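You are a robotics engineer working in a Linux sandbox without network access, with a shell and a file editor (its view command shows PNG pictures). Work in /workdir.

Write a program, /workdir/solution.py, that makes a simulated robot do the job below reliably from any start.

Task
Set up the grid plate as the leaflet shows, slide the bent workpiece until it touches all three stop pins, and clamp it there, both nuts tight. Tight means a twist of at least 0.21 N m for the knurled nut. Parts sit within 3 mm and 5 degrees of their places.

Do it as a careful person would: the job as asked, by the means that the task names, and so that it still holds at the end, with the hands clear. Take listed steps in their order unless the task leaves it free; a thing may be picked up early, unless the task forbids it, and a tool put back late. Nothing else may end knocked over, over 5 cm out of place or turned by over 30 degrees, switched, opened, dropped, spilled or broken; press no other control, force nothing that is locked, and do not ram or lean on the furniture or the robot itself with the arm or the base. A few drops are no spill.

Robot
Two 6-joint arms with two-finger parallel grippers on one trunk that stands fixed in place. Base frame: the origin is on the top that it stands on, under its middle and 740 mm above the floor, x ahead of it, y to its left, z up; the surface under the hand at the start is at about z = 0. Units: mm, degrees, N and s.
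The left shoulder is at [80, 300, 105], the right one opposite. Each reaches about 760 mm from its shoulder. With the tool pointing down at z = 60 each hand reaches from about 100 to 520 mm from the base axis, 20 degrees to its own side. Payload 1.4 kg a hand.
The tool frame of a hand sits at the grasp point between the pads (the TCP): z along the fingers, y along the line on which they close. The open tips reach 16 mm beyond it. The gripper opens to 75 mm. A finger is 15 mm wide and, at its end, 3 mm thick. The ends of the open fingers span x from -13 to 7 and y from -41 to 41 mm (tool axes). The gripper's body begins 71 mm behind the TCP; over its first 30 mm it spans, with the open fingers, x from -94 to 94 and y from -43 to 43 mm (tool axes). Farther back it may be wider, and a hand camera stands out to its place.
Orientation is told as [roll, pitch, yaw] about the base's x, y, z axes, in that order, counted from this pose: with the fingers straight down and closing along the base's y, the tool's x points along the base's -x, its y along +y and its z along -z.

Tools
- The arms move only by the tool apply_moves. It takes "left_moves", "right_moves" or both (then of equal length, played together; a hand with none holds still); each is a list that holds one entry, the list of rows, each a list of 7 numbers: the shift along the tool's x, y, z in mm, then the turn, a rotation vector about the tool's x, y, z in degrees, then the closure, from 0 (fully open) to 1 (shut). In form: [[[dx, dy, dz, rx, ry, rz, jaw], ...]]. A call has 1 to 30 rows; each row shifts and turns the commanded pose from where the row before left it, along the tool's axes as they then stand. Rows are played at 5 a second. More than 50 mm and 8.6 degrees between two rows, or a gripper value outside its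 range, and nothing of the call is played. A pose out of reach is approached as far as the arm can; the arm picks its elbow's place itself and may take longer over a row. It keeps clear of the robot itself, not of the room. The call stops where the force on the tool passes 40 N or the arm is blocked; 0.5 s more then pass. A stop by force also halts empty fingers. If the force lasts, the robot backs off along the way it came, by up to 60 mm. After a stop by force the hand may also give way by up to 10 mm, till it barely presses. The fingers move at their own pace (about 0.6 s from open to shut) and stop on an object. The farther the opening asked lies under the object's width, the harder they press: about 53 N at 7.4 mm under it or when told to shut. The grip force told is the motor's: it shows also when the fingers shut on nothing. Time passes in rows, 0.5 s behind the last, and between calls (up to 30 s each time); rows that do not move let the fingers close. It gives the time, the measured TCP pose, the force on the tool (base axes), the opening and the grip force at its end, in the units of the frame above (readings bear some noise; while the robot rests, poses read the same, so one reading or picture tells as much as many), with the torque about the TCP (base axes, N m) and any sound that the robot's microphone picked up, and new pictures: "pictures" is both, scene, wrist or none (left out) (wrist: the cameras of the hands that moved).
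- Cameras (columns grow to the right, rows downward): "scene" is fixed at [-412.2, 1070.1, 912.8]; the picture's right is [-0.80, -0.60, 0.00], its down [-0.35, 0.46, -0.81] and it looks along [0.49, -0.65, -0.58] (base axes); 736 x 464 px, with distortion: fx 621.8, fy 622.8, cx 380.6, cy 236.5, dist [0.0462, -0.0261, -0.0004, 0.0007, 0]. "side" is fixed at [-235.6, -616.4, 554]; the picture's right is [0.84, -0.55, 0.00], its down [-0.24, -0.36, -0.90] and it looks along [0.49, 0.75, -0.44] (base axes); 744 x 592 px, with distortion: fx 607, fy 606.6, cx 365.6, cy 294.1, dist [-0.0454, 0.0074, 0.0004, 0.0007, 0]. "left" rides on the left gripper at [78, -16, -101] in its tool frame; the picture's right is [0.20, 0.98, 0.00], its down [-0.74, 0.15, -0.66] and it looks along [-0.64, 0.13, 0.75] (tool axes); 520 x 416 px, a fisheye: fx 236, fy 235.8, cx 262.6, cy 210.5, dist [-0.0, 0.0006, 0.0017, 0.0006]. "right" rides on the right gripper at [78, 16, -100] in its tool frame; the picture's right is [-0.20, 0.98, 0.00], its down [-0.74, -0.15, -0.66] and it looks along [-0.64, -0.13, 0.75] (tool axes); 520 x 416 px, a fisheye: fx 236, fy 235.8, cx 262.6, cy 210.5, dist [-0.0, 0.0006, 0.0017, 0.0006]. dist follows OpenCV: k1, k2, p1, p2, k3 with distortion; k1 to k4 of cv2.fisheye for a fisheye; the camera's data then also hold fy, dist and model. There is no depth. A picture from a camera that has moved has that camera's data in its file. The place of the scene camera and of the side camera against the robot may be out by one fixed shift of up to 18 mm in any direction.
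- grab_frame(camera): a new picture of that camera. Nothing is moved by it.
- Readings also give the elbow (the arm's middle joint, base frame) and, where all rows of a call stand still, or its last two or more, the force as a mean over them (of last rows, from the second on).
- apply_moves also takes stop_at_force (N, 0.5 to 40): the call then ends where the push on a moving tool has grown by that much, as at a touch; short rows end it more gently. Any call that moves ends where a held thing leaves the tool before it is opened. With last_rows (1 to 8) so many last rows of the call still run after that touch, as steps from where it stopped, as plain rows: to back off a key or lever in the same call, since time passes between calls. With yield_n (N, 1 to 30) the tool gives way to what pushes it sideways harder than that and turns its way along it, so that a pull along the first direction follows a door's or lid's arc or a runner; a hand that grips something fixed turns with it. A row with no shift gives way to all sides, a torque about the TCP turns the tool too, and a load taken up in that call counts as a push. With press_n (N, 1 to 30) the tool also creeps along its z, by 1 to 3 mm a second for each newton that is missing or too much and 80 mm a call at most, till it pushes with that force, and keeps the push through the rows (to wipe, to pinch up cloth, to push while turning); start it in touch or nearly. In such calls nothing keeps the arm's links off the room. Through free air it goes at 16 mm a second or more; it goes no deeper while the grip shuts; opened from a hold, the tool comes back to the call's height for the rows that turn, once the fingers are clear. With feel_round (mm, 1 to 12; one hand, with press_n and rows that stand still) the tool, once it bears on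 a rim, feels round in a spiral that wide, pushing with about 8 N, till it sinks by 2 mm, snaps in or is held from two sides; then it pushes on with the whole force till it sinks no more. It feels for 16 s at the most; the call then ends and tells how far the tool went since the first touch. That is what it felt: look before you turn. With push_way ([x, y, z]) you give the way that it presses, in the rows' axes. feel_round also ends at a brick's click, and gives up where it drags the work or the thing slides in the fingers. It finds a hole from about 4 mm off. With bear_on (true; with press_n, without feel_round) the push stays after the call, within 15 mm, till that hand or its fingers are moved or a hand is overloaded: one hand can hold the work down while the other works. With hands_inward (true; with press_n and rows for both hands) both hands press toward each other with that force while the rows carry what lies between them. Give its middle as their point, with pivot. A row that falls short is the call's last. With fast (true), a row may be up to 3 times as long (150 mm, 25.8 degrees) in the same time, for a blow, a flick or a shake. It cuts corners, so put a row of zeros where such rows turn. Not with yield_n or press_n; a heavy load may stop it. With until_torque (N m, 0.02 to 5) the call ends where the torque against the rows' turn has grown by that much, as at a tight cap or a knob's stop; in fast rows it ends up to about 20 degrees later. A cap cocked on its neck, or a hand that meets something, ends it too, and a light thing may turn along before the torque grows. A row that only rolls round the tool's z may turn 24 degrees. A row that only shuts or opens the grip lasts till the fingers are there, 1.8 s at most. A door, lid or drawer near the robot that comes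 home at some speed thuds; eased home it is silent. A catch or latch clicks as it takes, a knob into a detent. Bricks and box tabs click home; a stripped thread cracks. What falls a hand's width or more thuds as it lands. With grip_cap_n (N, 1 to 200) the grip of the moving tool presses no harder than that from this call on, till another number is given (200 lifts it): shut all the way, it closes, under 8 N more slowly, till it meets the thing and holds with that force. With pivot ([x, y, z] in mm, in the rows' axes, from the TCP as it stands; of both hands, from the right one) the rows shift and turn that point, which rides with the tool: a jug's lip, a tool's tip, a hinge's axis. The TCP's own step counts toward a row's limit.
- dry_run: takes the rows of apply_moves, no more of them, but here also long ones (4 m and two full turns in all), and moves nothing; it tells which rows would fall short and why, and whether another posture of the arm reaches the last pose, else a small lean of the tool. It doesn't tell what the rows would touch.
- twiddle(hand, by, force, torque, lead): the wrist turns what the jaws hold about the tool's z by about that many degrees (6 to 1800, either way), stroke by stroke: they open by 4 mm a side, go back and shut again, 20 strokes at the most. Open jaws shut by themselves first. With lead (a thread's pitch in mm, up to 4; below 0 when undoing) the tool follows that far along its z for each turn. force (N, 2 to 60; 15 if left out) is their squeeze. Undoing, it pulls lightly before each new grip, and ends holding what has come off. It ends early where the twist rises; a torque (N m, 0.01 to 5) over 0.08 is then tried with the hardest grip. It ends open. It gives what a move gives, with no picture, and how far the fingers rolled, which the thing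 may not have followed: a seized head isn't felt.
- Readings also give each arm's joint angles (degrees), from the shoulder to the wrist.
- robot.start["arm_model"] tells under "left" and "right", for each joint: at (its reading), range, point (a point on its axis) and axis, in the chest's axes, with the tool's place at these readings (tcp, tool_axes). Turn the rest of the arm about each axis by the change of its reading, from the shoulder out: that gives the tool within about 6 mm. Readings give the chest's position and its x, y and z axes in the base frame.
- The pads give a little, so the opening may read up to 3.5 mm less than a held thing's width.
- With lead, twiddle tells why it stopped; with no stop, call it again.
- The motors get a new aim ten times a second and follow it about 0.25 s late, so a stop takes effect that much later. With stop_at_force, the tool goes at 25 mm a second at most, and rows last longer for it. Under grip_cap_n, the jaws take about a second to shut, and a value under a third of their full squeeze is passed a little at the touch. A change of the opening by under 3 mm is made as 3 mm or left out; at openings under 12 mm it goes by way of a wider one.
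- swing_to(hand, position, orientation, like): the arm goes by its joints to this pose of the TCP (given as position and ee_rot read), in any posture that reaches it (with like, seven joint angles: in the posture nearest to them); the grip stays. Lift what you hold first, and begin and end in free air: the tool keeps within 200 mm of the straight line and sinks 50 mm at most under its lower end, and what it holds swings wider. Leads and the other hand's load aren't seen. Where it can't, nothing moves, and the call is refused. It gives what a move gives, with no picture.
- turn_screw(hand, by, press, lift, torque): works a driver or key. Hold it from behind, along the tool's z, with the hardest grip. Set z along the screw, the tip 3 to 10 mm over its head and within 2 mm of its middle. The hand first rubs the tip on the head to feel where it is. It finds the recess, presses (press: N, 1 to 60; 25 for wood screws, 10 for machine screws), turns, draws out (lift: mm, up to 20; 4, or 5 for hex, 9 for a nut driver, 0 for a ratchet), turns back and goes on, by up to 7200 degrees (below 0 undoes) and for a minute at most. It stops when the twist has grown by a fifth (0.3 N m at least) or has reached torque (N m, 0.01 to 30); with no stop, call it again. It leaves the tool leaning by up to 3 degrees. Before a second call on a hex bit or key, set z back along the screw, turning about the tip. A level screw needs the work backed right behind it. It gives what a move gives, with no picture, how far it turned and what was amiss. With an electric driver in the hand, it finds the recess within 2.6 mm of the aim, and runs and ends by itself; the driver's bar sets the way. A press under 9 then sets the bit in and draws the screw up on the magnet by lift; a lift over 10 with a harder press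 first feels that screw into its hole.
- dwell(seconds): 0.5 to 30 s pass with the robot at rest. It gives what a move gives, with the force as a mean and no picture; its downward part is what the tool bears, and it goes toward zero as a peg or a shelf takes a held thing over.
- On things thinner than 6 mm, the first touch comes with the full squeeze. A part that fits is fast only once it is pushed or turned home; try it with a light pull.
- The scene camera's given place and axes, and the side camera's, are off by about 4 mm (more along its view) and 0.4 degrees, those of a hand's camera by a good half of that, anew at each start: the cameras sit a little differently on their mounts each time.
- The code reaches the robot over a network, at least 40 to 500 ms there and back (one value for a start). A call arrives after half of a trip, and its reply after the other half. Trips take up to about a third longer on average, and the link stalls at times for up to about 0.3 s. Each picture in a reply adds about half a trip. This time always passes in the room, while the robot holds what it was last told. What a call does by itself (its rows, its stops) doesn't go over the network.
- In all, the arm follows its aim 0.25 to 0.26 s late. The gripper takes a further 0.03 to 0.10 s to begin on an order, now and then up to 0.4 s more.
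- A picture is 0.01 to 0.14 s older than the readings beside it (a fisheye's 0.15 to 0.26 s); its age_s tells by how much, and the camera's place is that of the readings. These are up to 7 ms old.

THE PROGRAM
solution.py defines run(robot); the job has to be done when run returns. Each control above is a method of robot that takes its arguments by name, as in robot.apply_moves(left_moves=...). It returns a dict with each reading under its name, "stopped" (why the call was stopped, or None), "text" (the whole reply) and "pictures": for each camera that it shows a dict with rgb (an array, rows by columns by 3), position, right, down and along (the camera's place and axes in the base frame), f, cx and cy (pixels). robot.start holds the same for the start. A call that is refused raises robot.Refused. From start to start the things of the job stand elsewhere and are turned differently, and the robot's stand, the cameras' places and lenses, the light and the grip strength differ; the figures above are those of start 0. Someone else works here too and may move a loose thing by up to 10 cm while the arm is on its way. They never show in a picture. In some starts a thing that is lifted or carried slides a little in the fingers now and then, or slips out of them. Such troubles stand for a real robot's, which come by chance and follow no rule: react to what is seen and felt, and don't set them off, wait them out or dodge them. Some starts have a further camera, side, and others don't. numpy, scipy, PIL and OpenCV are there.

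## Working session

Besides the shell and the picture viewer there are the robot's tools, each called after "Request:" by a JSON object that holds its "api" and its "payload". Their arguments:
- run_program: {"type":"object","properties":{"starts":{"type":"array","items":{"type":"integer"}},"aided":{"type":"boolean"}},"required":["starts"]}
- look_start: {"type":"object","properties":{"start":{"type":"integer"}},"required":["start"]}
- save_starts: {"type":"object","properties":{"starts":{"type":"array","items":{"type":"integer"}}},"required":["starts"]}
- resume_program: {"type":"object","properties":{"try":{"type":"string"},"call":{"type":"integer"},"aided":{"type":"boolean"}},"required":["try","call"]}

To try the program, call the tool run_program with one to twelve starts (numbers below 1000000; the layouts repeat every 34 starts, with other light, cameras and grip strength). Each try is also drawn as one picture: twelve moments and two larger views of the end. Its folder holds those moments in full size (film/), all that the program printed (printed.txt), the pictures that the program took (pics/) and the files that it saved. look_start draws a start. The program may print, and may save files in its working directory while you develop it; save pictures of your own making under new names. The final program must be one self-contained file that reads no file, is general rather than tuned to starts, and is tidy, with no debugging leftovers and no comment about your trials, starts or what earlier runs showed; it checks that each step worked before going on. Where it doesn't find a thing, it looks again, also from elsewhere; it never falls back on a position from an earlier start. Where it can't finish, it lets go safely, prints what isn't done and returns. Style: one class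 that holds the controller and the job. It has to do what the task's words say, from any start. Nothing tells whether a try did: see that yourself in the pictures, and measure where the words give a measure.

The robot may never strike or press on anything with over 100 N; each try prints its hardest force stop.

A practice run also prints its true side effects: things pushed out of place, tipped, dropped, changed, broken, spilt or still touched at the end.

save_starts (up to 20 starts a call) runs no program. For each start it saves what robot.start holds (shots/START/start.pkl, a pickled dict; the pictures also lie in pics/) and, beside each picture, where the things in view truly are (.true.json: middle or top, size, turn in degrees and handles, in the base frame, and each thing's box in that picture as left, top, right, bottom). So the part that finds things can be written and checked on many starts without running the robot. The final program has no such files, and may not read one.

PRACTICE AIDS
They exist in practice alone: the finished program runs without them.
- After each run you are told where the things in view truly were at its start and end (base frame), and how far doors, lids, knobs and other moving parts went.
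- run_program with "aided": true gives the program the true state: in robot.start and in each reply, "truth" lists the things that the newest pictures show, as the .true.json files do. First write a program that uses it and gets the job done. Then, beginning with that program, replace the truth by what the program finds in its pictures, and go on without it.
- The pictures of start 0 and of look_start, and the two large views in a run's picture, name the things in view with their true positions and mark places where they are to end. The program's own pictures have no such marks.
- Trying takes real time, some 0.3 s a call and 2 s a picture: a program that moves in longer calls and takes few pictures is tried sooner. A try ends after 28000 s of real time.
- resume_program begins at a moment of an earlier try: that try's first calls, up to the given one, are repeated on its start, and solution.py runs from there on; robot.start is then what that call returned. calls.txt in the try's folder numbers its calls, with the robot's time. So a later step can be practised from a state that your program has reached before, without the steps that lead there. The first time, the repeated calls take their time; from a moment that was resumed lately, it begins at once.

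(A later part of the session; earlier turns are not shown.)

```bash
cd /workdir && cat src/a_geo.py src/b_see.py
```

```text
"""Sets up fixture W-22 on the grid plate and clamps the bent workpiece in it.

Units are mm and degrees. Poses are 4x4 matrices. The world frame is the base frame as the
hand cameras see it once they are calibrated on the plate's holes; the bench top is z = 0.
"""
from types import SimpleNamespace as Record

import cv2
import numpy as np
from scipy.optimize import least_squares
from scipy.spatial.transform import Rotation

X, Y, Z = np.eye(3)
DOWN = np.diag([-1.0, 1.0, -1.0])

# The arms. Joint angles are counted alike on both sides, from the pose with the tool down.
SIDE = {"left": 1, "right": -1}
UPPER_ARM, FOREARM, WRIST_DROP = 264.0, np.array([245.0, 0, 60]), 74.0
WRIST_TO_TCP = np.array([44.0, 0, 166.3])
JOINT_LOW = np.array([-148.0, -88, -88, -178, -88, -118])
JOINT_HIGH = np.array([148.0, 118, 85, -2, 88, 118])
FRICTION = np.array([0.27, 0.43, 0.6, 0.45, 0.45, 0.48])
JOINT_SCATTER = 0.13
JOINT_PLAY = 0.2
# An arm's unknowns: joint offsets (0:6), the tool's shift at the work pose (6:9), the turn of its camera (9:12),
# the hand's length (12), the lean of its base (13:15), its joints' sag per N m (15:19), its first joint's play (19).
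ERROR_MEAN = np.array([0.0] * 12 + [0, 0, -0.6, 0.03, 0.15, 0.45, 1.0, JOINT_PLAY])
ERROR_SPREAD = np.array([1, 1, 1.2, 3, 2, 2.5] + [6.0] * 3 + [0.3] * 3 + [2, 0.4, 0.6, 0.03, 0.08, 0.2, 0.3, 0.06])
WORK_POSE = np.array([0, 15, 8, -23, 0, 0.0])
SURVEY = np.array([[5, -10, 20, -25, -35, 105], [-12, -25, 32, -8, -35, 80], [42, -10, 20, -25, -35, 100],
                   [85, -25, 30, -10, -35, 100], [50, 5, 0, -5, 25, -95], [-22, -8, 10, -12, 30, -100]], float)
PARK = np.array([60.0, 0, 10, -18, 0, 0])

# The grid plate. Its frame lies on its top face at hole D3, x from column A to G, y from row 1 to 5.
PITCH, PLATE_HALF, PLATE_TOP = 40.0, np.array([148.0, 108]), 22.0
GRID = {column + str(row): np.array([PITCH * (i - 3), PITCH * (row - 3), 0])
        for i, column in enumerate("ABCDEFG") for row in range(1, 6)}
STUDS = ("C1", "E1")
HOLES = np.array([at for name, at in GRID.items() if name not in STUDS])
HOLE_DEPTH_SEEN = 0.8
CORNER_MARK = np.array([[-133.5, y, 0] for y in (68, 78, 88, 94)] + [[x, 94, 0] for x in (-124, -114, -104)])

# Colours as log(red / green) and log(blue / green), with the gripper's grey at zero.
MAT_HUE = np.array([-0.33, -0.17])


def turn(axis, angle):
    """Rotation matrices about one axis, one for each angle."""
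    a = np.radians(np.asarray(angle, float))[..., None, None]
    k = np.cross(np.eye(3), axis)
    return np.eye(3) + np.sin(a) * k + (1 - np.cos(a)) * (k @ k)


def pose(rotation=np.eye(3), position=(0, 0, 0)):
    rotation, position = np.asarray(rotation), np.asarray(position, float)
    out = np.zeros(np.broadcast_shapes(rotation.shape[:-2], position.shape[:-1]) + (4, 4))
    out[..., :3, :3], out[..., :3, 3], out[..., 3, 3] = rotation, position, 1
    return out


def nudge(change):
    """The pose of a shift and a rotation vector."""
    return pose(Rotation.from_rotvec(change[3:6], degrees=True).as_matrix(), change[:3])


def as_change(t):
    return np.concatenate([t[..., :3, 3], Rotation.from_matrix(t[..., :3, :3]).as_rotvec(degrees=True)], -1)


def shifted(t, shift):
    return pose(t[..., :3, :3], t[..., :3, 3] + shift)


def place(t, points):
    """Points given in a pose's own axes, told in the outer frame."""
    return points @ np.swapaxes(t[..., :3, :3], -1, -2) + (t[..., None, :3, 3] if t.ndim > 2 else t[:3, 3])


def unit(v):
    return v / (np.linalg.norm(v, axis=-1, keepdims=True) + 1e-12)


def chain(side, q):
    """The tool's pose, and each joint's place and axis, for joint angles q."""
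    q = np.asarray(q, float)
    swing = turn(Z, q[..., 0])
    upper, fore, hand = (swing @ turn(Y, q[..., 1:n].sum(-1)) for n in (2, 3, 4))
    tool = hand @ turn(X, q[..., 4]) @ turn(Z, q[..., 5]) @ DOWN
    base = np.array([60.0, 300 * side, 105]) + 0 * q[..., :3]
    shoulder = base + 20 * swing[..., 0]
    elbow = shoulder + UPPER_ARM * upper[..., 2]
    knuckle = elbow + fore @ FOREARM
    wrist = knuckle - WRIST_DROP * hand[..., 2]
    joints = np.stack([base, shoulder, elbow, knuckle, wrist, wrist], -2)
    axes = np.stack([swing[..., 2], swing[..., 1], swing[..., 1], swing[..., 1], hand[..., 0], -tool[..., 2]], -2)
    return pose(tool, wrist + tool @ WRIST_TO_TCP), joints, axes


def joints_for(side, t):
    """Joint angles, elbow up, for tool poses; NaN where the arm is too short."""
    wrist = t[..., :3, 3] - t[..., :3, :3] @ WRIST_TO_TCP - [60, 300 * side, 105]
    swing = np.degrees(np.arctan2(wrist[..., 1], wrist[..., 0]))
    m = turn(Z, -swing) @ t[..., :3, :3] @ DOWN
    pitch = np.arctan2(m[..., 0, 2], m[..., 2, 2])
    out = np.hypot(wrist[..., 0], wrist[..., 1]) - 20 + WRIST_DROP * np.sin(pitch)
    up = wrist[..., 2] + WRIST_DROP * np.cos(pitch)
    span, fore = np.hypot(out, up), np.linalg.norm(FOREARM)
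    with np.errstate(invalid="ignore"):
        bend = np.arccos((span ** 2 - UPPER_ARM ** 2 - fore ** 2) / (2 * UPPER_ARM * fore))
    lean = np.arctan2(out, up) - np.arctan2(fore * np.sin(bend), UPPER_ARM + fore * np.cos(bend))
    elbow = bend - np.arctan2(FOREARM[0], FOREARM[2])
    rest = [lean, elbow, pitch - lean - elbow, -np.arcsin(np.clip(m[..., 1, 2], -1, 1)),
            np.arctan2(m[..., 1, 0], m[..., 1, 1])]
    return np.stack([swing, *np.degrees(rest)], -1)


def read_pose(reply, name):
    angles = Rotation.from_euler("xyz", reply[name + "_ee_rot"], degrees=True)
    return pose(angles.as_matrix() @ DOWN, reply[name + "_position"])


def camera_pose(picture):
    axes = np.array([picture["right"], picture["down"], picture["along"]]).T
    return pose(Rotation.from_matrix(axes).as_matrix(), picture["position"])


def joint_errors(errors, q, slack):
    """How far the links truly stand from the motors' readings."""
    tool, joints, axes = chain(1, q)
    masses = [(1.4, joints[..., 1:3, :].mean(-2)), (1.0, joints[..., 2:4, :].mean(-2)), (0.5, joints[..., 4, :]),
              (0.9, tool[..., :3, 3] + tool[..., :3, :3] @ [-35, 0, -90])]
    out = errors[:6] - errors[19] * np.multiply.outer(slack, np.eye(6)[0])
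    for joint in range(1, 5):
        moment = sum(9.81e-3 * mass * (at - joints[..., joint, :]) for mass, at in masses[joint - 1:])
        out = out + np.multiply.outer(errors[14 + joint] * (np.cross(Z, moment) * axes[..., joint, :]).sum(-1), np.eye(6)[joint])
    return out


def base_error(side, errors):
    """The move of a whole arm that goes with its joint offsets."""
    work = chain(side, np.array([WORK_POSE, WORK_POSE + errors[:6]]))[0][:, :3, 3]
    return pose(position=work[0]) @ nudge([*errors[6:9], *errors[13:15], 0]) @ pose(position=-work[1])


def heading(v):
    return np.degrees(np.arctan2(v[..., 1], v[..., 0]))


def mirrored(side, q):
    return q * [side, 1, 1, 1, side, side]


def effort(change):
    """About how many seconds a change of joint angles takes."""
    return np.abs(change * [1.3, 1.3, 1.3, 1, 1, 1]).max(-1) / 30


def project(view, points, camera=None):
    """Pixels of points in a fisheye picture."""
    fx, fy, cx, cy, *k = view.lens
    camera = view.camera if camera is None else camera
    local = (points - camera[:3, 3]) @ camera[:3, :3]
    radius = np.hypot(local[..., 0], local[..., 1]) + 1e-9
    angle = np.arctan2(radius, local[..., 2])
    scale = angle * np.polyval([*k[::-1], 1], np.minimum(angle, 1.3) ** 2) / radius
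    return local[..., :2] * scale[..., None] * [fx, fy] + [cx, cy]


def cast(view, pixels, height):
    """Where the rays through pixels meet a level plane."""
    fx, fy, cx, cy, *k = view.lens
    flat = (np.asarray(pixels, float) - [cx, cy]) / [fx, fy]
    angle = seen = np.linalg.norm(flat, axis=-1, keepdims=True)
    for _ in range(3):
        angle = seen / np.polyval([*k[::-1], 1], angle ** 2)
    rays = np.concatenate([unit(flat) * np.sin(angle), np.cos(angle)], -1) @ view.camera[:3, :3].T
    return view.camera[:3, 3] + rays * (height - view.camera[2, 3]) / np.minimum(rays[..., 2:], -0.02)


def sample(image, pixels):
    pixels = np.asarray(pixels, np.float32)
    grid = pixels.reshape(-1, pixels.shape[-2], 2)
    values = cv2.remap(image, grid, None, cv2.INTER_LINEAR)
    return values.reshape(pixels.shape[:-1] + image.shape[2:])


def box(low, high):
    return np.array([[x, y, z] for x in (low[0], high[0]) for y in (low[1], high[1]) for z in (low[2], high[2])], float)


def finger_slice(depth):
    """A finger's front, back and thickness at a distance from its tip."""
    return 6.15, -3.5 - 0.85 * depth + 0.002 * depth ** 2, 3.05 + 0.11 * depth + 0.0035 * depth ** 2


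def hand_pieces(width):
    """Convex pieces, by their corners in the tool's frame, that cover what the camera sees of its hand."""
    finger = np.array([[x, width / 2 + y, 16 - depth] for depth in (0, 20, 45, 69)
                       for front, back, thick in [finger_slice(depth)]
                       for x, y in ((front, 0), (front, thick), (back, 0), (back, 3))])
    half = max(50, width / 2 + 38)
    return [finger, finger * [1, -1, 1], box((-60, -half, -95), (5, half, -66)), box((-73, -30, -170), (-15, 30, -90))]


def cover(view, pieces, grow=0):
    """The mask of the pixels that convex pieces cover."""
    mask = np.zeros(view.rgb.shape[:2], np.uint8)
    for corners in pieces:
        ring = corners[cv2.convexHull(project(view, corners).astype(np.float32), returnPoints=False)[:, 0]]
        edge = np.linspace(ring, np.roll(ring, -1, 0), 6, endpoint=False, axis=1).reshape(-1, 3)
        cv2.fillPoly(mask, [np.round(project(view, edge)).astype(np.int32)], 1)
    return cv2.dilate(mask, np.ones((2 * grow + 1,) * 2, np.uint8)) > 0


def peak_offset(before, peak, after):
    return np.clip(0.5 * (before - after) / np.minimum(before - 2 * peak + after, -1e-9), -1, 1)


def hole_map(view, camera, half, step=1.0):
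    """How much each spot of the plane z = 0 looks like a hole, and whether it is in sight."""
    xs, ys = (np.arange(-h, h + step / 2, step) for h in half)
    pixels = project(view, np.stack(np.broadcast_arrays(xs, ys[:, None], 0.0), -1), camera)
    span = np.arange(-int(10 / step), int(10 / step) + 1) * step
    radius = np.hypot(span, span[:, None])
    face, bore = (radius > 6.8) & (radius < 9.5), (radius > 2.5) & (radius < 5.6)
    score = cv2.filter2D(sample(view.light, pixels), -1, (face / face.sum() - bore / bore.sum()).astype(np.float32))
    bare = sample((view.free & view.grey).astype(np.float32), pixels)
    return score * (cv2.filter2D(bare, -1, (face / face.sum()).astype(np.float32)) > 0.9)


def resect(view, camera, points, pixels):
    """The camera pose that puts points on their pixels, and each point's miss."""
    pivot = pose(position=points.mean(0))

    def moved(x):
        return pivot @ nudge(x) @ np.linalg.inv(pivot) @ camera

    def misses(x):
        return np.concatenate([(project(view, points, moved(x)) - pixels).ravel(), x * 0.004])

    fit = least_squares(misses, np.zeros(6), loss="soft_l1", f_scale=0.4)
    return moved(fit.x), np.linalg.norm(fit.fun[:-6].reshape(-1, 2), axis=1), fit.jac, pivot


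def track_holes(view, camera, holes, reaches):
    """Refines a camera pose in the plate's frame on the holes that are found within each reach in turn."""
    half = np.abs(holes[:, :2]).max(0) + 30
    for reach in reaches:
        score, points, found = hole_map(view, camera, half), [], []
        for hole in holes:
            x, y = (hole[:2] + half).astype(int)
            patch = score[y - reach:y + reach + 1, x - reach:x + reach + 1]
            j, i = np.unravel_index(patch.argmax(), patch.shape)
            if patch[j, i] > 0.16 and 0 < min(i, j) and max(i, j) < 2 * reach and patch[j - 1:j + 2, i - 1:i + 2].min() > 0:
                points.append(hole)
                found.append(hole + [i - reach + peak_offset(*patch[j, i - 1:i + 2]),
                                     j - reach + peak_offset(*patch[j - 1:j + 2, i]), 0])
        if len(points) < 5:
            return None
        points, pixels = np.array(points), project(view, np.array(found), camera)
        camera, miss, _, _ = resect(view, camera, points, pixels)
        good = miss < max(0.8, 2.5 * np.median(miss))
        camera, miss, jacobian, pivot = resect(view, camera, points[good], pixels[good])
    return Record(camera=camera, holes=points[good], pixels=pixels[good], miss=np.sqrt(np.mean(miss ** 2)),
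                  jacobian=jacobian, pivot=pivot)


def lock_lattice(view):
    """The camera's pose against some hole of the plate, from a picture and a rough pose alone."""
    middle = cast(view, [view.lens[2:4]], PLATE_TOP)[0]
    half, step = (390, 390), 1.5
    camera = shifted(view.camera, -middle)
    score = hole_map(view, camera, half, step)
    spots = np.argwhere((score > 0.2) & (score == cv2.dilate(score, np.ones((15, 15)))))[:, ::-1] * step - half
    gaps = spots[:, None] - spots
    next_to = np.abs(np.linalg.norm(gaps, axis=-1) - PITCH) < 5.5
    ways = (np.exp(4j * np.arctan2(gaps[..., 1], gaps[..., 0])) * next_to).sum(1)
    merit = np.abs(ways) + 0.2 * next_to @ np.abs(ways)
    lattice = PITCH * np.array([[x, y, 0] for x in range(-6, 7) for y in range(-6, 7)])
    for seed in np.argsort(-merit)[:2]:
        if np.abs(ways[seed]) < 2.5:
            break
        frame = pose(turn(Z, np.degrees(np.angle(ways[seed] + next_to[seed] @ ways)) / 4), [*spots[seed], 0])
        fix = Record(camera=np.linalg.inv(frame) @ camera)
        for radius, reaches in ((60, (10,)), (100, (8,)), (170, (7,)), (280, (6, 3))):
            fix = fix and track_holes(view, fix.camera, lattice[np.linalg.norm(lattice, axis=1) < radius], reaches)
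        if fix and len(fix.holes) >= 9 and fix.miss < 0.6:
            return fix
    return None


def name_holes(view, fix):
    """Scores for each way in which the plate could lie on a lattice, with the camera's pose in its frame."""
    rim = np.array([[x, y, 0] for x in np.linspace(-1, 1, 13) for y in np.linspace(-1, 1, 9) if max(abs(x), abs(y)) == 1])
    green = np.where(view.free, view.mat * 2.0 - 1, 0).astype(np.float32)
    mark = np.where(view.free, (view.hue[..., 0] > 0.3) * 2.0 - 1, 0).astype(np.float32)
    out = []
    for quarter in range(4):
        for at in GRID.values():
            frame = pose(turn(Z, 90 * quarter), fix.holes[len(fix.holes) // 2]) @ pose(position=-at)
            camera = np.linalg.inv(frame) @ fix.camera
            strays = (np.abs(place(np.linalg.inv(frame), fix.holes)[:, :2]) > PLATE_HALF).any(1).sum()
            outside = sample(green, project(view, rim * [*PLATE_HALF + 14, 0], camera))
            inside = sample(green, project(view, rim * [*PLATE_HALF - 12, 0], camera))
            marked = sample(mark, project(view, CORNER_MARK, camera)).sum()
            score = np.maximum(outside, 0).sum() - 2 * np.maximum(inside, 0).sum() - 4 * strays + 2 * marked
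            out.append((score, camera))
    return sorted(out, key=lambda entry: -entry[0])


def solid(at, half, radius=0.0):
    """An upright prism in its own frame: a box, with its upright edges grown by a radius, so also a cylinder."""
    return Record(at=at, half=np.asarray(half, float), radius=radius)


def gap(shape, points):
    """The signed distance of points from a solid."""
    local = np.abs((points - shape.at[..., None, :3, 3]) @ shape.at[..., :3, :3]) - shape.half
    x, y, z = np.moveaxis(local, -1, 0)
    flat = np.hypot(np.maximum(x, 0), np.maximum(y, 0)) + np.minimum(np.maximum(x, y), 0) - shape.radius
    return np.hypot(np.maximum(flat, 0), np.maximum(z, 0)) + np.minimum(np.maximum(flat, z), 0)


def hand_balls(width):
    """Balls (x, y, z, radius) in the tool's frame that stand for the hand in collision checks."""
    balls, half = [], max(50, width / 2 + 38)
    for depth in (0, 7, 14, 22, 31, 42, 55, 68):
        front, back, thick = finger_slice(depth)
        count = int((front - back) / 11) + 2
        for x, out in zip(np.linspace(front, back, count), np.linspace(thick, max(3, thick / 2), count)):
            balls += [(x, sign * (width / 2 + y), 16 - depth, 0.05 * depth) for sign in (1, -1) for y in (0, out)]
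    balls += [(x, y, -62 - (x + 85) / 7, 9) for x in np.linspace(-85, -4, 6) for y in np.linspace(-41, 41, 6)]
    balls += [(x, y, -78, 15) for x in (-66, -44, -22) for y in (15 - half, half - 15)]
    balls += [(x, y, -104, 13) for x in (30, 56, 81) for y in (-24, 0, 24)]
    balls += [(-44, 0, z, 36) for z in (-110, -140, -170)]
    return np.array(balls)


def arm_solids(side, q):
    """An arm's foot, shoulder, upper arm, forearm, wrist and hand."""
    tool, joints, _ = chain(side, q)
    swing = turn(Z, q[..., 0])
    upper, fore, wrist = (swing @ turn(Y, q[..., 1:n].sum(-1)) for n in (2, 3, 4))
    return [solid(pose(position=joints[..., 0, :] * [1, 1, 0]), (0, 0, 70), 42),
            solid(pose(swing, joints[..., 1, :]), (36, 48, 38)),
            solid(pose(upper, joints[..., 1:3, :].mean(-2)), (30, 48, 165)),
            solid(pose(fore, joints[..., 2, :]) @ pose(position=(125, 0, 50)), (155, 48, 45)),
            solid(pose(wrist, joints[..., 4, :]), (50, 36, 60)),
            solid(tool @ pose(position=(0, 0, -95)), (95, 70, 42)),
            solid(tool @ pose(position=(-20, 0, -20)), (30, 55, 38))]


MAST = [solid(pose(), (0, 0, 60), 54), solid(pose(turn(Y, -15), (-50, 0, 250)), (0, 0, 260), 42)]
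STUD_HEIGHT, TRAVEL_GAP = 42.0, 18.0
```

```bash
cd /workdir && cat src/b_tparts.py src/c_arm.py src/d_cal.py
```

```text
def lathe(*profile, sides=24):
    """The corners of a turned piece from its (radius, height) pairs."""
    circle = turn(Z, np.arange(sides) * 360 / sides)[:, :, 0]
    return np.vstack([circle * radius + height * Z for radius, height in profile])


def ramp(value, low, high):
    return np.clip((value - low) / (high - low), 0, 1)


def tint(view, colour):
    """How well each pixel of a picture shows a colour, from 0 to 1."""
    if colour not in view.tints:
        red, blue = view.hue[..., 0], view.hue[..., 1]
        plain = ramp(np.hypot(red - MAT_HUE[0], blue - MAT_HUE[1]), 0.12, 0.24) * ramp(np.hypot(red, blue), 0.34, 0.24)
        shade = cv2.GaussianBlur(view.light, (0, 0), 0.7) - view.mat_light
        view.tints[colour] = {
            "blue": lambda: ramp(blue - red, 0.4, 0.7) * ramp(blue, 0.05, 0.25),
            "brass": lambda: ramp(blue, -0.32, -0.55) * ramp(red + 0.2 * blue, 0.35, 0.2),
            "orange": lambda: ramp(red + 0.2 * blue, 0.25, 0.5),
            "black": lambda: np.maximum(plain * ramp(shade, 0.5, 0.2), ramp(shade, -0.55, -0.9) * ramp(np.hypot(red, blue), 0.5, 0.35)),
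            "steel": lambda: plain * ramp(shade, -0.1, 0.25),
            "any": lambda: ramp(np.hypot(red - MAT_HUE[0], blue - MAT_HUE[1]), 0.12, 0.24),
        }[colour]().astype(np.float32)
    return view.tints[colour]


PEG = lathe((3.8, 0), (4.8, 1), (4.8, 14))
STRAP_SIDE = ((-13, 0), (-13, 10), (22, 10), (46, 4), (46, 0))
# Each kind's convex pieces with their colours, and its bores as (x, y, z, radius), in its own frame.
KINDS = {
    "pad": Record(pieces=[("blue", lathe((13, 14), (13, 28.2), (12.2, 29))), ("any", PEG)], bores=[]),
    "pin": Record(pieces=[("brass", lathe((8, 14), (8, 54.5), (6.5, 56))), ("brass", PEG)], bores=[]),
    "sleeve": Record(pieces=[("black", lathe((9, 0), (9, 17)))], bores=[(0, 0, 17, 4.8)]),
    "nut": Record(pieces=[("black", lathe((14.7, 5), (14.7, 17))), ("black", lathe((8, 0), (8, 5)))], bores=[(0, 0, 17, 4.2)]),
    "strap": Record(pieces=[("orange", np.array([[x, y, z] for x in (-11.0, 11) for y, z in STRAP_SIDE]))], bores=[(0, 0, 10, 4.8)]),
    "workpiece": Record(pieces=[("steel", box((-70, -45, 0), (70, 45, 2))), ("steel", box((-70, 43, 0), (70, 45, 34)))],
                        bores=[(-50, 10, 2, 4.5), (50, 10, 2, 4.5)]),
    "rack": Record(pieces=[("black", box((-90, -60, 0), (90, 60, 22)))], bores=[]),
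}


def outline(view, kind, at):
    """Points on a thing's outline and on the rims of its bores, their normals in the picture, and the colour inside."""
    rings, out = [], []
    for colour, corners in kind.pieces:
        corners = place(at, corners)
        ring = corners[cv2.convexHull(project(view, corners).astype(np.float32), returnPoints=False)[:, 0]]
        rings.append((colour, ring))
    for x, y, z, radius in kind.bores:
        if at[:3, 2] @ unit(view.camera[:3, 3] - at[:3, 3]) > 0.35:
            rings.append((None, place(at, lathe((radius, z)) + [x, y, 0])))
    traced = []
    for colour, ring in rings:
        ring = np.vstack([ring, ring[:1]])
        length = np.r_[0, np.cumsum(np.linalg.norm(np.diff(project(view, ring), axis=0), axis=1) + 1e-6)]
        stops = np.linspace(0, length[-1], int(np.clip(length[-1] / 2, 12, 110)), endpoint=False)
        points, ahead = (np.array([np.interp((stops + extra) % length[-1], length, c) for c in ring.T]).T for extra in (0, 0.3))
        pixels = project(view, points)
        normals = unit(project(view, ahead) - pixels)[:, ::-1] * [1, -1]
        traced.append((colour, points, pixels, normals * np.sign(((pixels - pixels.mean(0)) * normals).sum())))
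    for colour, points, pixels, normals in traced:
        keep = np.all([sample(view.free.view(np.uint8), pixels + normals * d) > 0 for d in (-1.5, 2.5)], 0)
        for other, _, around, _ in traced[:len(kind.pieces)]:
            if around is not pixels and (colour or other is not None and around is not traced[0][2]):
                polygon = around.astype(np.float32)
                keep &= np.array([cv2.pointPolygonTest(polygon, p, True) < -0.3 for p in (pixels + normals).tolist()])
        if keep.any():
            out.append((colour, points[keep], pixels[keep], normals[keep]))
    return out


def find_edges(view, colour, pixels, normals, reach):
    """How far along each normal the nearest fitting edge lies, and how sure that is."""
    along = np.arange(-reach - 2, reach + 2.1, 0.5)
    line = pixels[:, None] + normals[:, None] * along[:, None]
    side = normals[:, None, ::-1] * [0.8, -0.8]
    colours = np.sqrt(sum(sample(view.rgb.astype(np.float32), line + k * side) for k in (-1, 0, 1)) / 3)
    step = colours[:, 6:-2] - colours[:, 2:-6]
    strength = np.sqrt(step.mean(-1) ** 2 + 9 * step.var(-1))
    score = strength / (strength + 1.0)
    if colour:
        match = sample(tint(view, colour), line)
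        inside, outside = match[:, :-8], match[:, 8:]
        score = score * (0.15 + inside) * (1.2 - outside * (colour != "steel" or reach > 2.5))
    best = np.clip((score * (1 - 0.35 * (along[4:-4] / reach) ** 2)).argmax(1), 1, score.shape[1] - 2)
    for _ in range(2):
        around = np.take_along_axis(strength, best[:, None] + [-1, 0, 1], 1)
        best = np.clip(best + around.argmax(1) - 1, 1, score.shape[1] - 2)
    around = np.take_along_axis(strength, best[:, None] + [-1, 0, 1], 1)
    sure = np.minimum(score[np.arange(len(best)), best] / 0.4, 1) * (around.argmax(1) == 1)
    return along[best + 4] + 0.5 * peak_offset(*around.T), sure


def fit_outline(views, kind, at, frame, spread, reaches):
    """Moves a thing, by shifts and turns in a frame's axes that are likely within a spread, till its outline fits."""
    x, spread, local = np.zeros(7), np.r_[spread, 0.25], np.linalg.inv(frame) @ at
    quality, error = 0.0, spread
    for reach in reaches:
        now, rows, misses, weights = frame @ nudge(x), [], [], []
        for view in views:
            for colour, points, pixels, normals in outline(view, kind, now @ local):
                offset, sure = find_edges(view, colour, pixels, normals, reach)
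                moves = np.concatenate([np.broadcast_to(frame[:3, :3].T[:, None], (3, len(points), 3)),
                                        np.radians(np.cross(frame[:3, :3].T[:, None], points - now[:3, 3]))])
                slopes = ((project(view, points + 0.1 * moves) - pixels) * normals).sum(-1).T / 0.1
                rows.append(np.c_[slopes, np.full(len(points), 1.0 if colour else -1.0)])
                misses.append(offset - rows[-1][:, 6] * x[6])
                weights.append(sure)
        if not rows:
            break
        rows, misses, weights, step = np.vstack(rows), np.concatenate(misses), np.concatenate(weights), np.zeros(7)
        for scale in (reach, reach / 2, max(reach / 4, 0.5), max(reach / 4, 0.5)):
            trust = weights / (1 + ((misses - rows @ step) / scale) ** 2) / 0.8 ** 2
            normal = rows.T @ (rows * trust[:, None]) + np.diag(spread ** -2.0)
            step = np.linalg.solve(normal, rows.T @ (trust * misses) - x / spread ** 2)
        x = x + step
        quality = np.sum(np.sqrt(weights) * (np.abs(misses - rows @ step) < 1.0)) / max(len(misses), 20)
        error = np.sqrt(np.diag(np.linalg.inv(normal)))
    return Record(at=frame @ nudge(x) @ local, quality=quality, change=x, error=error)


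class Fixturer:
    """Drives both arms, keeps a model of the bench and does the job."""

    def __init__(self, robot):
        self.robot = robot
        self.arms = [self.new_arm(name) for name in SIDE]
        self.plate = None
        self.parts = []
        self.furniture = []

    # ---- Arms

    def new_arm(self, name):
        start = self.robot.start
        tool = read_pose(start, name)
        q = joints_for(SIDE[name], tool)
        mount = np.linalg.inv(tool) @ camera_pose(start["pictures"][name])
        return Record(name=name, side=SIDE[name], q=q, aim=q.copy(), slack=0.0, jaw=0.0, force=np.zeros(3),
                      width=start[name + "_width"], given_mount=mount, mount=mount, errors=ERROR_MEAN.copy(),
                      base=np.eye(4), sightings=[], held=None)

    def note(self, arm, tool):
        q = joints_for(arm.side, tool)
        arm.slack = np.clip(arm.slack + (q[0] - arm.q[0]) / JOINT_PLAY, -1, 1)
        arm.q = q

    def take_reply(self, reply):
        self.reply = reply
        for arm in self.arms:
            self.note(arm, read_pose(reply, arm.name))
            arm.width = reply[arm.name + "_width"]
            arm.force = np.array(reply.get(arm.name + "_mean force", reply[arm.name + "_wrist_force"]))
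        return reply

    def joints(self, arm):
        return arm.q + joint_errors(arm.errors, arm.q, arm.slack)

    def tool(self, arm, q=None):
        return arm.base @ chain(arm.side, self.joints(arm) if q is None else q)[0] @ pose(position=arm.errors[12] * Z)

    def solve(self, arm, tool):
        return joints_for(arm.side, np.linalg.inv(arm.base) @ tool @ pose(position=-arm.errors[12] * Z))

    def aims(self, arm, path):
        """Commands that lead each moving joint by its friction and play, and leave the others slack."""
        at, way, slack, out = self.joints(arm), np.zeros(6), arm.slack, []
        for q in path:
            moving = np.abs(q - at) > 0.05
            way, at = np.where(moving, np.sign(q - at), way), np.where(moving, q, at)
            slack = way[0] or slack
            out.append(at + way * FRICTION - joint_errors(arm.errors, at - arm.errors[:6], slack))
        return np.array(out), way

    def play(self, paths, free=True, **options):
        """Moves arms along (arm, joint path) pairs of equal length. Tells why they stopped short, if they did."""
        plans = [(arm, *self.aims(arm, path)) for arm, path in paths]
        for first in range(0, len(paths[0][1]), 30):
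            moves = {}
            for arm, aims, _ in plans:
                poses = chain(arm.side, np.vstack([arm.aim, aims[first:first + 30]]))[0]
                steps = as_change(np.linalg.inv(poses[:-1]) @ poses[1:])
                moves[arm.name + "_moves"] = [[[*step, arm.jaw] for step in steps.tolist()]]
                arm.aim = aims[first:first + 30][-1]
            stopped = self.take_reply(self.robot.apply_moves(pictures="none", **moves, **options))["stopped"]
            if stopped:
                for arm, _, _ in plans:
                    arm.aim = arm.q.copy()
                return stopped
        for arm, _, way in plans if free else ():
            surplus = arm.aim - arm.q - way * FRICTION
            beyond = np.sign(surplus) * np.maximum(np.abs(surplus) - np.where(way, 0.35, FRICTION + 0.1), 0)
            arm.aim = arm.aim - beyond - 0.3 * np.abs(way) * (surplus - beyond)
        return None

    def sweep(self, arm, stations, rows=0):
        """A path by the joints through stations, gentle at both ends."""
        stations = [self.joints(arm), *stations]
        fine = np.vstack([np.linspace(a, b, 24, endpoint=False) for a, b in zip(stations, stations[1:])] + [stations[-1]])
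        poses = self.tool(arm, fine)
        steps = as_change(np.linalg.inv(poses[:-1]) @ poses[1:])
        pace = np.maximum(np.linalg.norm(steps[:, :3], axis=1) / 32, np.linalg.norm(steps[:, 3:], axis=1) / 6.5)
        clock = np.r_[0, np.cumsum(pace + 1e-6)]
        rows = max(rows, int(clock[-1]) + 3)
        speed = np.minimum(np.minimum(np.arange(rows) + 1, np.arange(rows, 0, -1)), 3)
        return np.array([np.interp(np.cumsum(speed) / speed.sum() * clock[-1], clock, q) for q in fine.T]).T

    def line(self, arm, goal, step, start=None):
        """The joint path that takes the tool straight to a pose, in steps of so many mm."""
        start = self.tool(arm) if start is None else start
        change = as_change(np.linalg.inv(start) @ goal)
        rows = int(max(np.linalg.norm(change[:3]) / step, np.linalg.norm(change[3:]) / 4)) + 1
        return self.solve(arm, np.array([start @ nudge(change * (k + 1) / rows) for k in range(rows)]))

    def settle(self, arm, goal, point=(0, 0, 0), within=0.6, tries=7):
        """Brings a point of the tool to where it lies at a near pose. Each joint that moves adds scatter, so few do."""
        weight = np.array([1, 1, 0.6, 0.9, 0.9, 0.5])
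        for _ in range(tries):
            q = self.joints(arm)
            _, joints, axes = chain(arm.side, q)
            tool, joints = self.tool(arm), place(arm.base, joints)
            at = place(tool, np.asarray(point, float))
            miss = weight * np.r_[place(goal, np.asarray(point, float)) - at, as_change(goal @ np.linalg.inv(tool))[3:]]
            if np.linalg.norm(miss[:2]) < within and np.linalg.norm(miss) < 2 * within:
                return True
            effect = weight[:, None] * np.vstack([np.radians(np.cross(axes, at - joints)).T, axes.T])
            choices = []
            for code in range(1, 64):
                used = effect * (code >> np.arange(6) & 1)
                change = np.linalg.solve(used.T @ used + 0.01 * np.eye(6), used.T @ miss)
                choices.append((np.sum((miss - used @ change) ** 2) + np.sum((JOINT_SCATTER * used) ** 2), code, change))
            self.play([(arm, [q + min(choices)[2]])])
        return False

    def set_jaw(self, arm, width, **options):
        arm.jaw = float(np.clip(1 - width / 75, 0, 1))
        return self.play([(arm, [self.joints(arm)] * 2)], free=False, **options)

    def look(self, arm):
        picture = self.robot.grab_frame(camera=arm.name)["pictures"][arm.name]
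        self.note(arm, camera_pose(picture) @ np.linalg.inv(arm.given_mount))
        return Record(arm=arm, rgb=picture["rgb"], q=arm.q, slack=arm.slack, width=arm.width,
                      lens=(picture["f"], picture["fy"], picture["cx"], picture["cy"], *picture["dist"]),
                      others=[(other, other.q) for other in self.arms])

    # ---- Calibration

    def camera(self, arm, q, slack, errors=None):
        errors = arm.errors if errors is None else errors
        tool = base_error(arm.side, errors) @ chain(arm.side, q + joint_errors(errors, q, slack))[0]
        return tool @ nudge([0, 0, errors[12], *errors[9:12]]) @ arm.mount

    def develop(self, view):
        """Adds to a picture its colours, the camera's pose and the mask of what the hand leaves in sight."""
        arm = view.arm
        logs = np.log(view.rgb * arm.gains + 4, dtype=np.float32)
        soft = np.log(cv2.GaussianBlur(view.rgb * arm.gains, (0, 0), 1.1) + 4)
        view.light, view.hue = logs.mean(2), soft[..., ::2] - soft[..., 1:2]
        view.mat = np.linalg.norm(view.hue - MAT_HUE, axis=-1) < 0.17
        view.grey = (np.linalg.norm(view.hue, axis=-1) < 0.22) & ~view.mat
        view.tints, view.camera = {}, nudge([0, 0, 0, *arm.errors[9:12]]) @ arm.mount
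        rows, columns = np.indices(view.mat.shape)
        view.lit = (np.hypot(columns - view.lens[2], rows - view.lens[3]) < 254) & (np.minimum(rows, columns) > 1)
        view.free = view.lit & ~cover(view, hand_pieces(view.width), 3)
        view.camera = self.camera(arm, view.q, view.slack)
        view.mat_light = np.median(view.light[view.mat & view.free]) if (view.mat & view.free).sum() > 500 else np.log(70)
        return view

    def learn_camera(self, arm, views):
        """Finds a camera's colour cast from the hand's grey, and its true place from the open fingers."""
        mean = np.mean([view.rgb for view in views], 0).astype(np.float32)
        grey = mean[370:410, 230:290].mean((0, 1))
        arm.gains = grey.mean() / grey
        image = cv2.GaussianBlur(np.sqrt(mean * arm.gains), (0, 0), 0.7)
        image = image.mean(2) + 2 * np.abs(image[..., 1] - image[..., 0])
        half, depth = views[0].width / 2, np.arange(2, 32, 2.0)
        edges = [np.c_[6.15 + 0 * depth, half + 3.05 + 0.143 * depth + 0.0015 * depth ** 2, 16 - depth],
                 np.linspace([4.7, half, 16], [-2, half, 16], 5),
                 np.linspace([6.15, half + 1.1, 16], [6.15, half + 2, 16], 3),
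                 np.c_[-3.5 - 1.4 * depth, half + 0 * depth, 16 - 1.593 * depth - 0.011 * depth ** 2]]
        points, normals = [], []
        for sign in (1, -1):
            inner = project(views[0], np.array([0, sign * (half + 5), -8]), arm.mount)
            for edge in edges:
                pixels = project(views[0], edge * [1, sign, 1], arm.mount)
                normal = unit(np.gradient(pixels, axis=0)[:, ::-1] * [1, -1])
                points.append(edge * [1, sign, 1])
                normals.append(normal * np.sign((pixels.mean(0) - inner) @ normal.mean(0)))
        points, normals, shift = np.vstack(points), np.vstack(normals), np.zeros(3)
        for reach in (14, 8, 5, 3, 2, 2):
            pixels = project(views[0], points - shift, arm.mount)
            along = np.arange(-reach - 1, reach + 1.1, 0.5)
            profile = sample(image, pixels[:, None] + normals[:, None] * along[:, None])
            rise = profile[:, 4:] - profile[:, :-4]
            best = np.clip(rise.argmax(1), 1, rise.shape[1] - 2)
            around = np.take_along_axis(rise, best[:, None] + [-1, 0, 1], 1).T
            seen = pixels + normals * (along[best + 2] + 0.5 * peak_offset(*around))[:, None]
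            weight = np.clip(around[1] / 1.5, 0, 1) * (around[1] > 0.4)
            shift = least_squares(
                lambda x: np.r_[weight * ((project(views[0], points - x, arm.mount) - seen) * normals).sum(1), 0.05 * x],
                shift, loss="cauchy", f_scale=max(0.4, reach / 4)).x
        arm.mount = shifted(arm.mount, shift)

    def add_sighting(self, view, fix):
        spread = 0.3 ** 2 * np.linalg.inv(fix.jacobian.T @ fix.jacobian) + np.diag([0.8] * 3 + [0.22] * 3) ** 2
        view.arm.sightings.append(Record(q=view.q, slack=view.slack, pivot=fix.pivot, camera=fix.camera,
                                         weight=np.linalg.cholesky(np.linalg.inv(spread)).T))

    def calibrate(self):
        """Fits both arms' errors and the plate's place to all sightings of the plate."""
        def plate_at(x):
            return pose(turn(Z, x[2]), [x[0], x[1], PLATE_TOP])

        def misses(x):
            out = []
            for arm, errors in zip(self.arms, x[3:].reshape(2, -1)):
                out.append((errors - ERROR_MEAN) / ERROR_SPREAD)
                if arm.sightings:
                    q, slack, pivot, camera, weight = stacks[arm.name]
                    holes = shifted(plate_at(x), -HOLE_DEPTH_SEEN * Z) @ pivot
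                    seen = self.camera(arm, q, slack, errors) @ np.linalg.inv(camera) @ pivot
                    out.append(np.einsum("nij,nj->ni", weight, as_change(np.linalg.inv(holes) @ seen)).ravel())
            return np.concatenate(out)

        stacks = {arm.name: [np.array([getattr(s, key) for s in arm.sightings])
                             for key in ("q", "slack", "pivot", "camera", "weight")] for arm in self.arms}
        guess = np.concatenate([self.plate[:2, 3], [heading(self.plate[:3, 0])], *[arm.errors for arm in self.arms]])
        fit = least_squares(misses, guess, loss="soft_l1", f_scale=2.5, ftol=1e-4)
        self.plate = plate_at(fit.x)
        for arm, errors in zip(self.arms, fit.x[3:].reshape(2, -1)):
            arm.errors, arm.base = errors, base_error(arm.side, errors)
        return fit

    def sight_plate(self, view):
        """Uses a picture for the calibration if it shows enough of the plate. Gives the holes' fit."""
        arm = view.arm
        view.camera = self.camera(arm, view.q, view.slack)
        expected = None if self.plate is None else np.linalg.inv(self.plate) @ view.camera
        if arm.sightings:
            if sample(view.free.astype(np.float32), project(view, HOLES, expected)).sum() < 7:
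                return None
            fix = track_holes(view, expected, HOLES, (14, 5, 3) if len(arm.sightings) < 5 else (6, 3))
        else:
            fix = lock_lattice(view)
            if fix is None:
                return None
            names = name_holes(view, fix)
            if expected is not None:
                names = [entry for entry in names if np.trace(entry[1][:3, :3].T @ expected[:3, :3]) > 2.7]
            if len(names) < 2 or names[0][0] < max(12, names[1][0] + 6):
                return None
            fix = track_holes(view, names[0][1], HOLES, (4, 3))
        if fix is None or len(fix.holes) < 7 or fix.miss > 0.7:
            return None
        if self.plate is None:
            self.plate = view.camera @ np.linalg.inv(fix.camera)
        self.add_sighting(view, fix)
        self.calibrate()
        view.camera = self.camera(arm, view.q, view.slack)
        return fix
```

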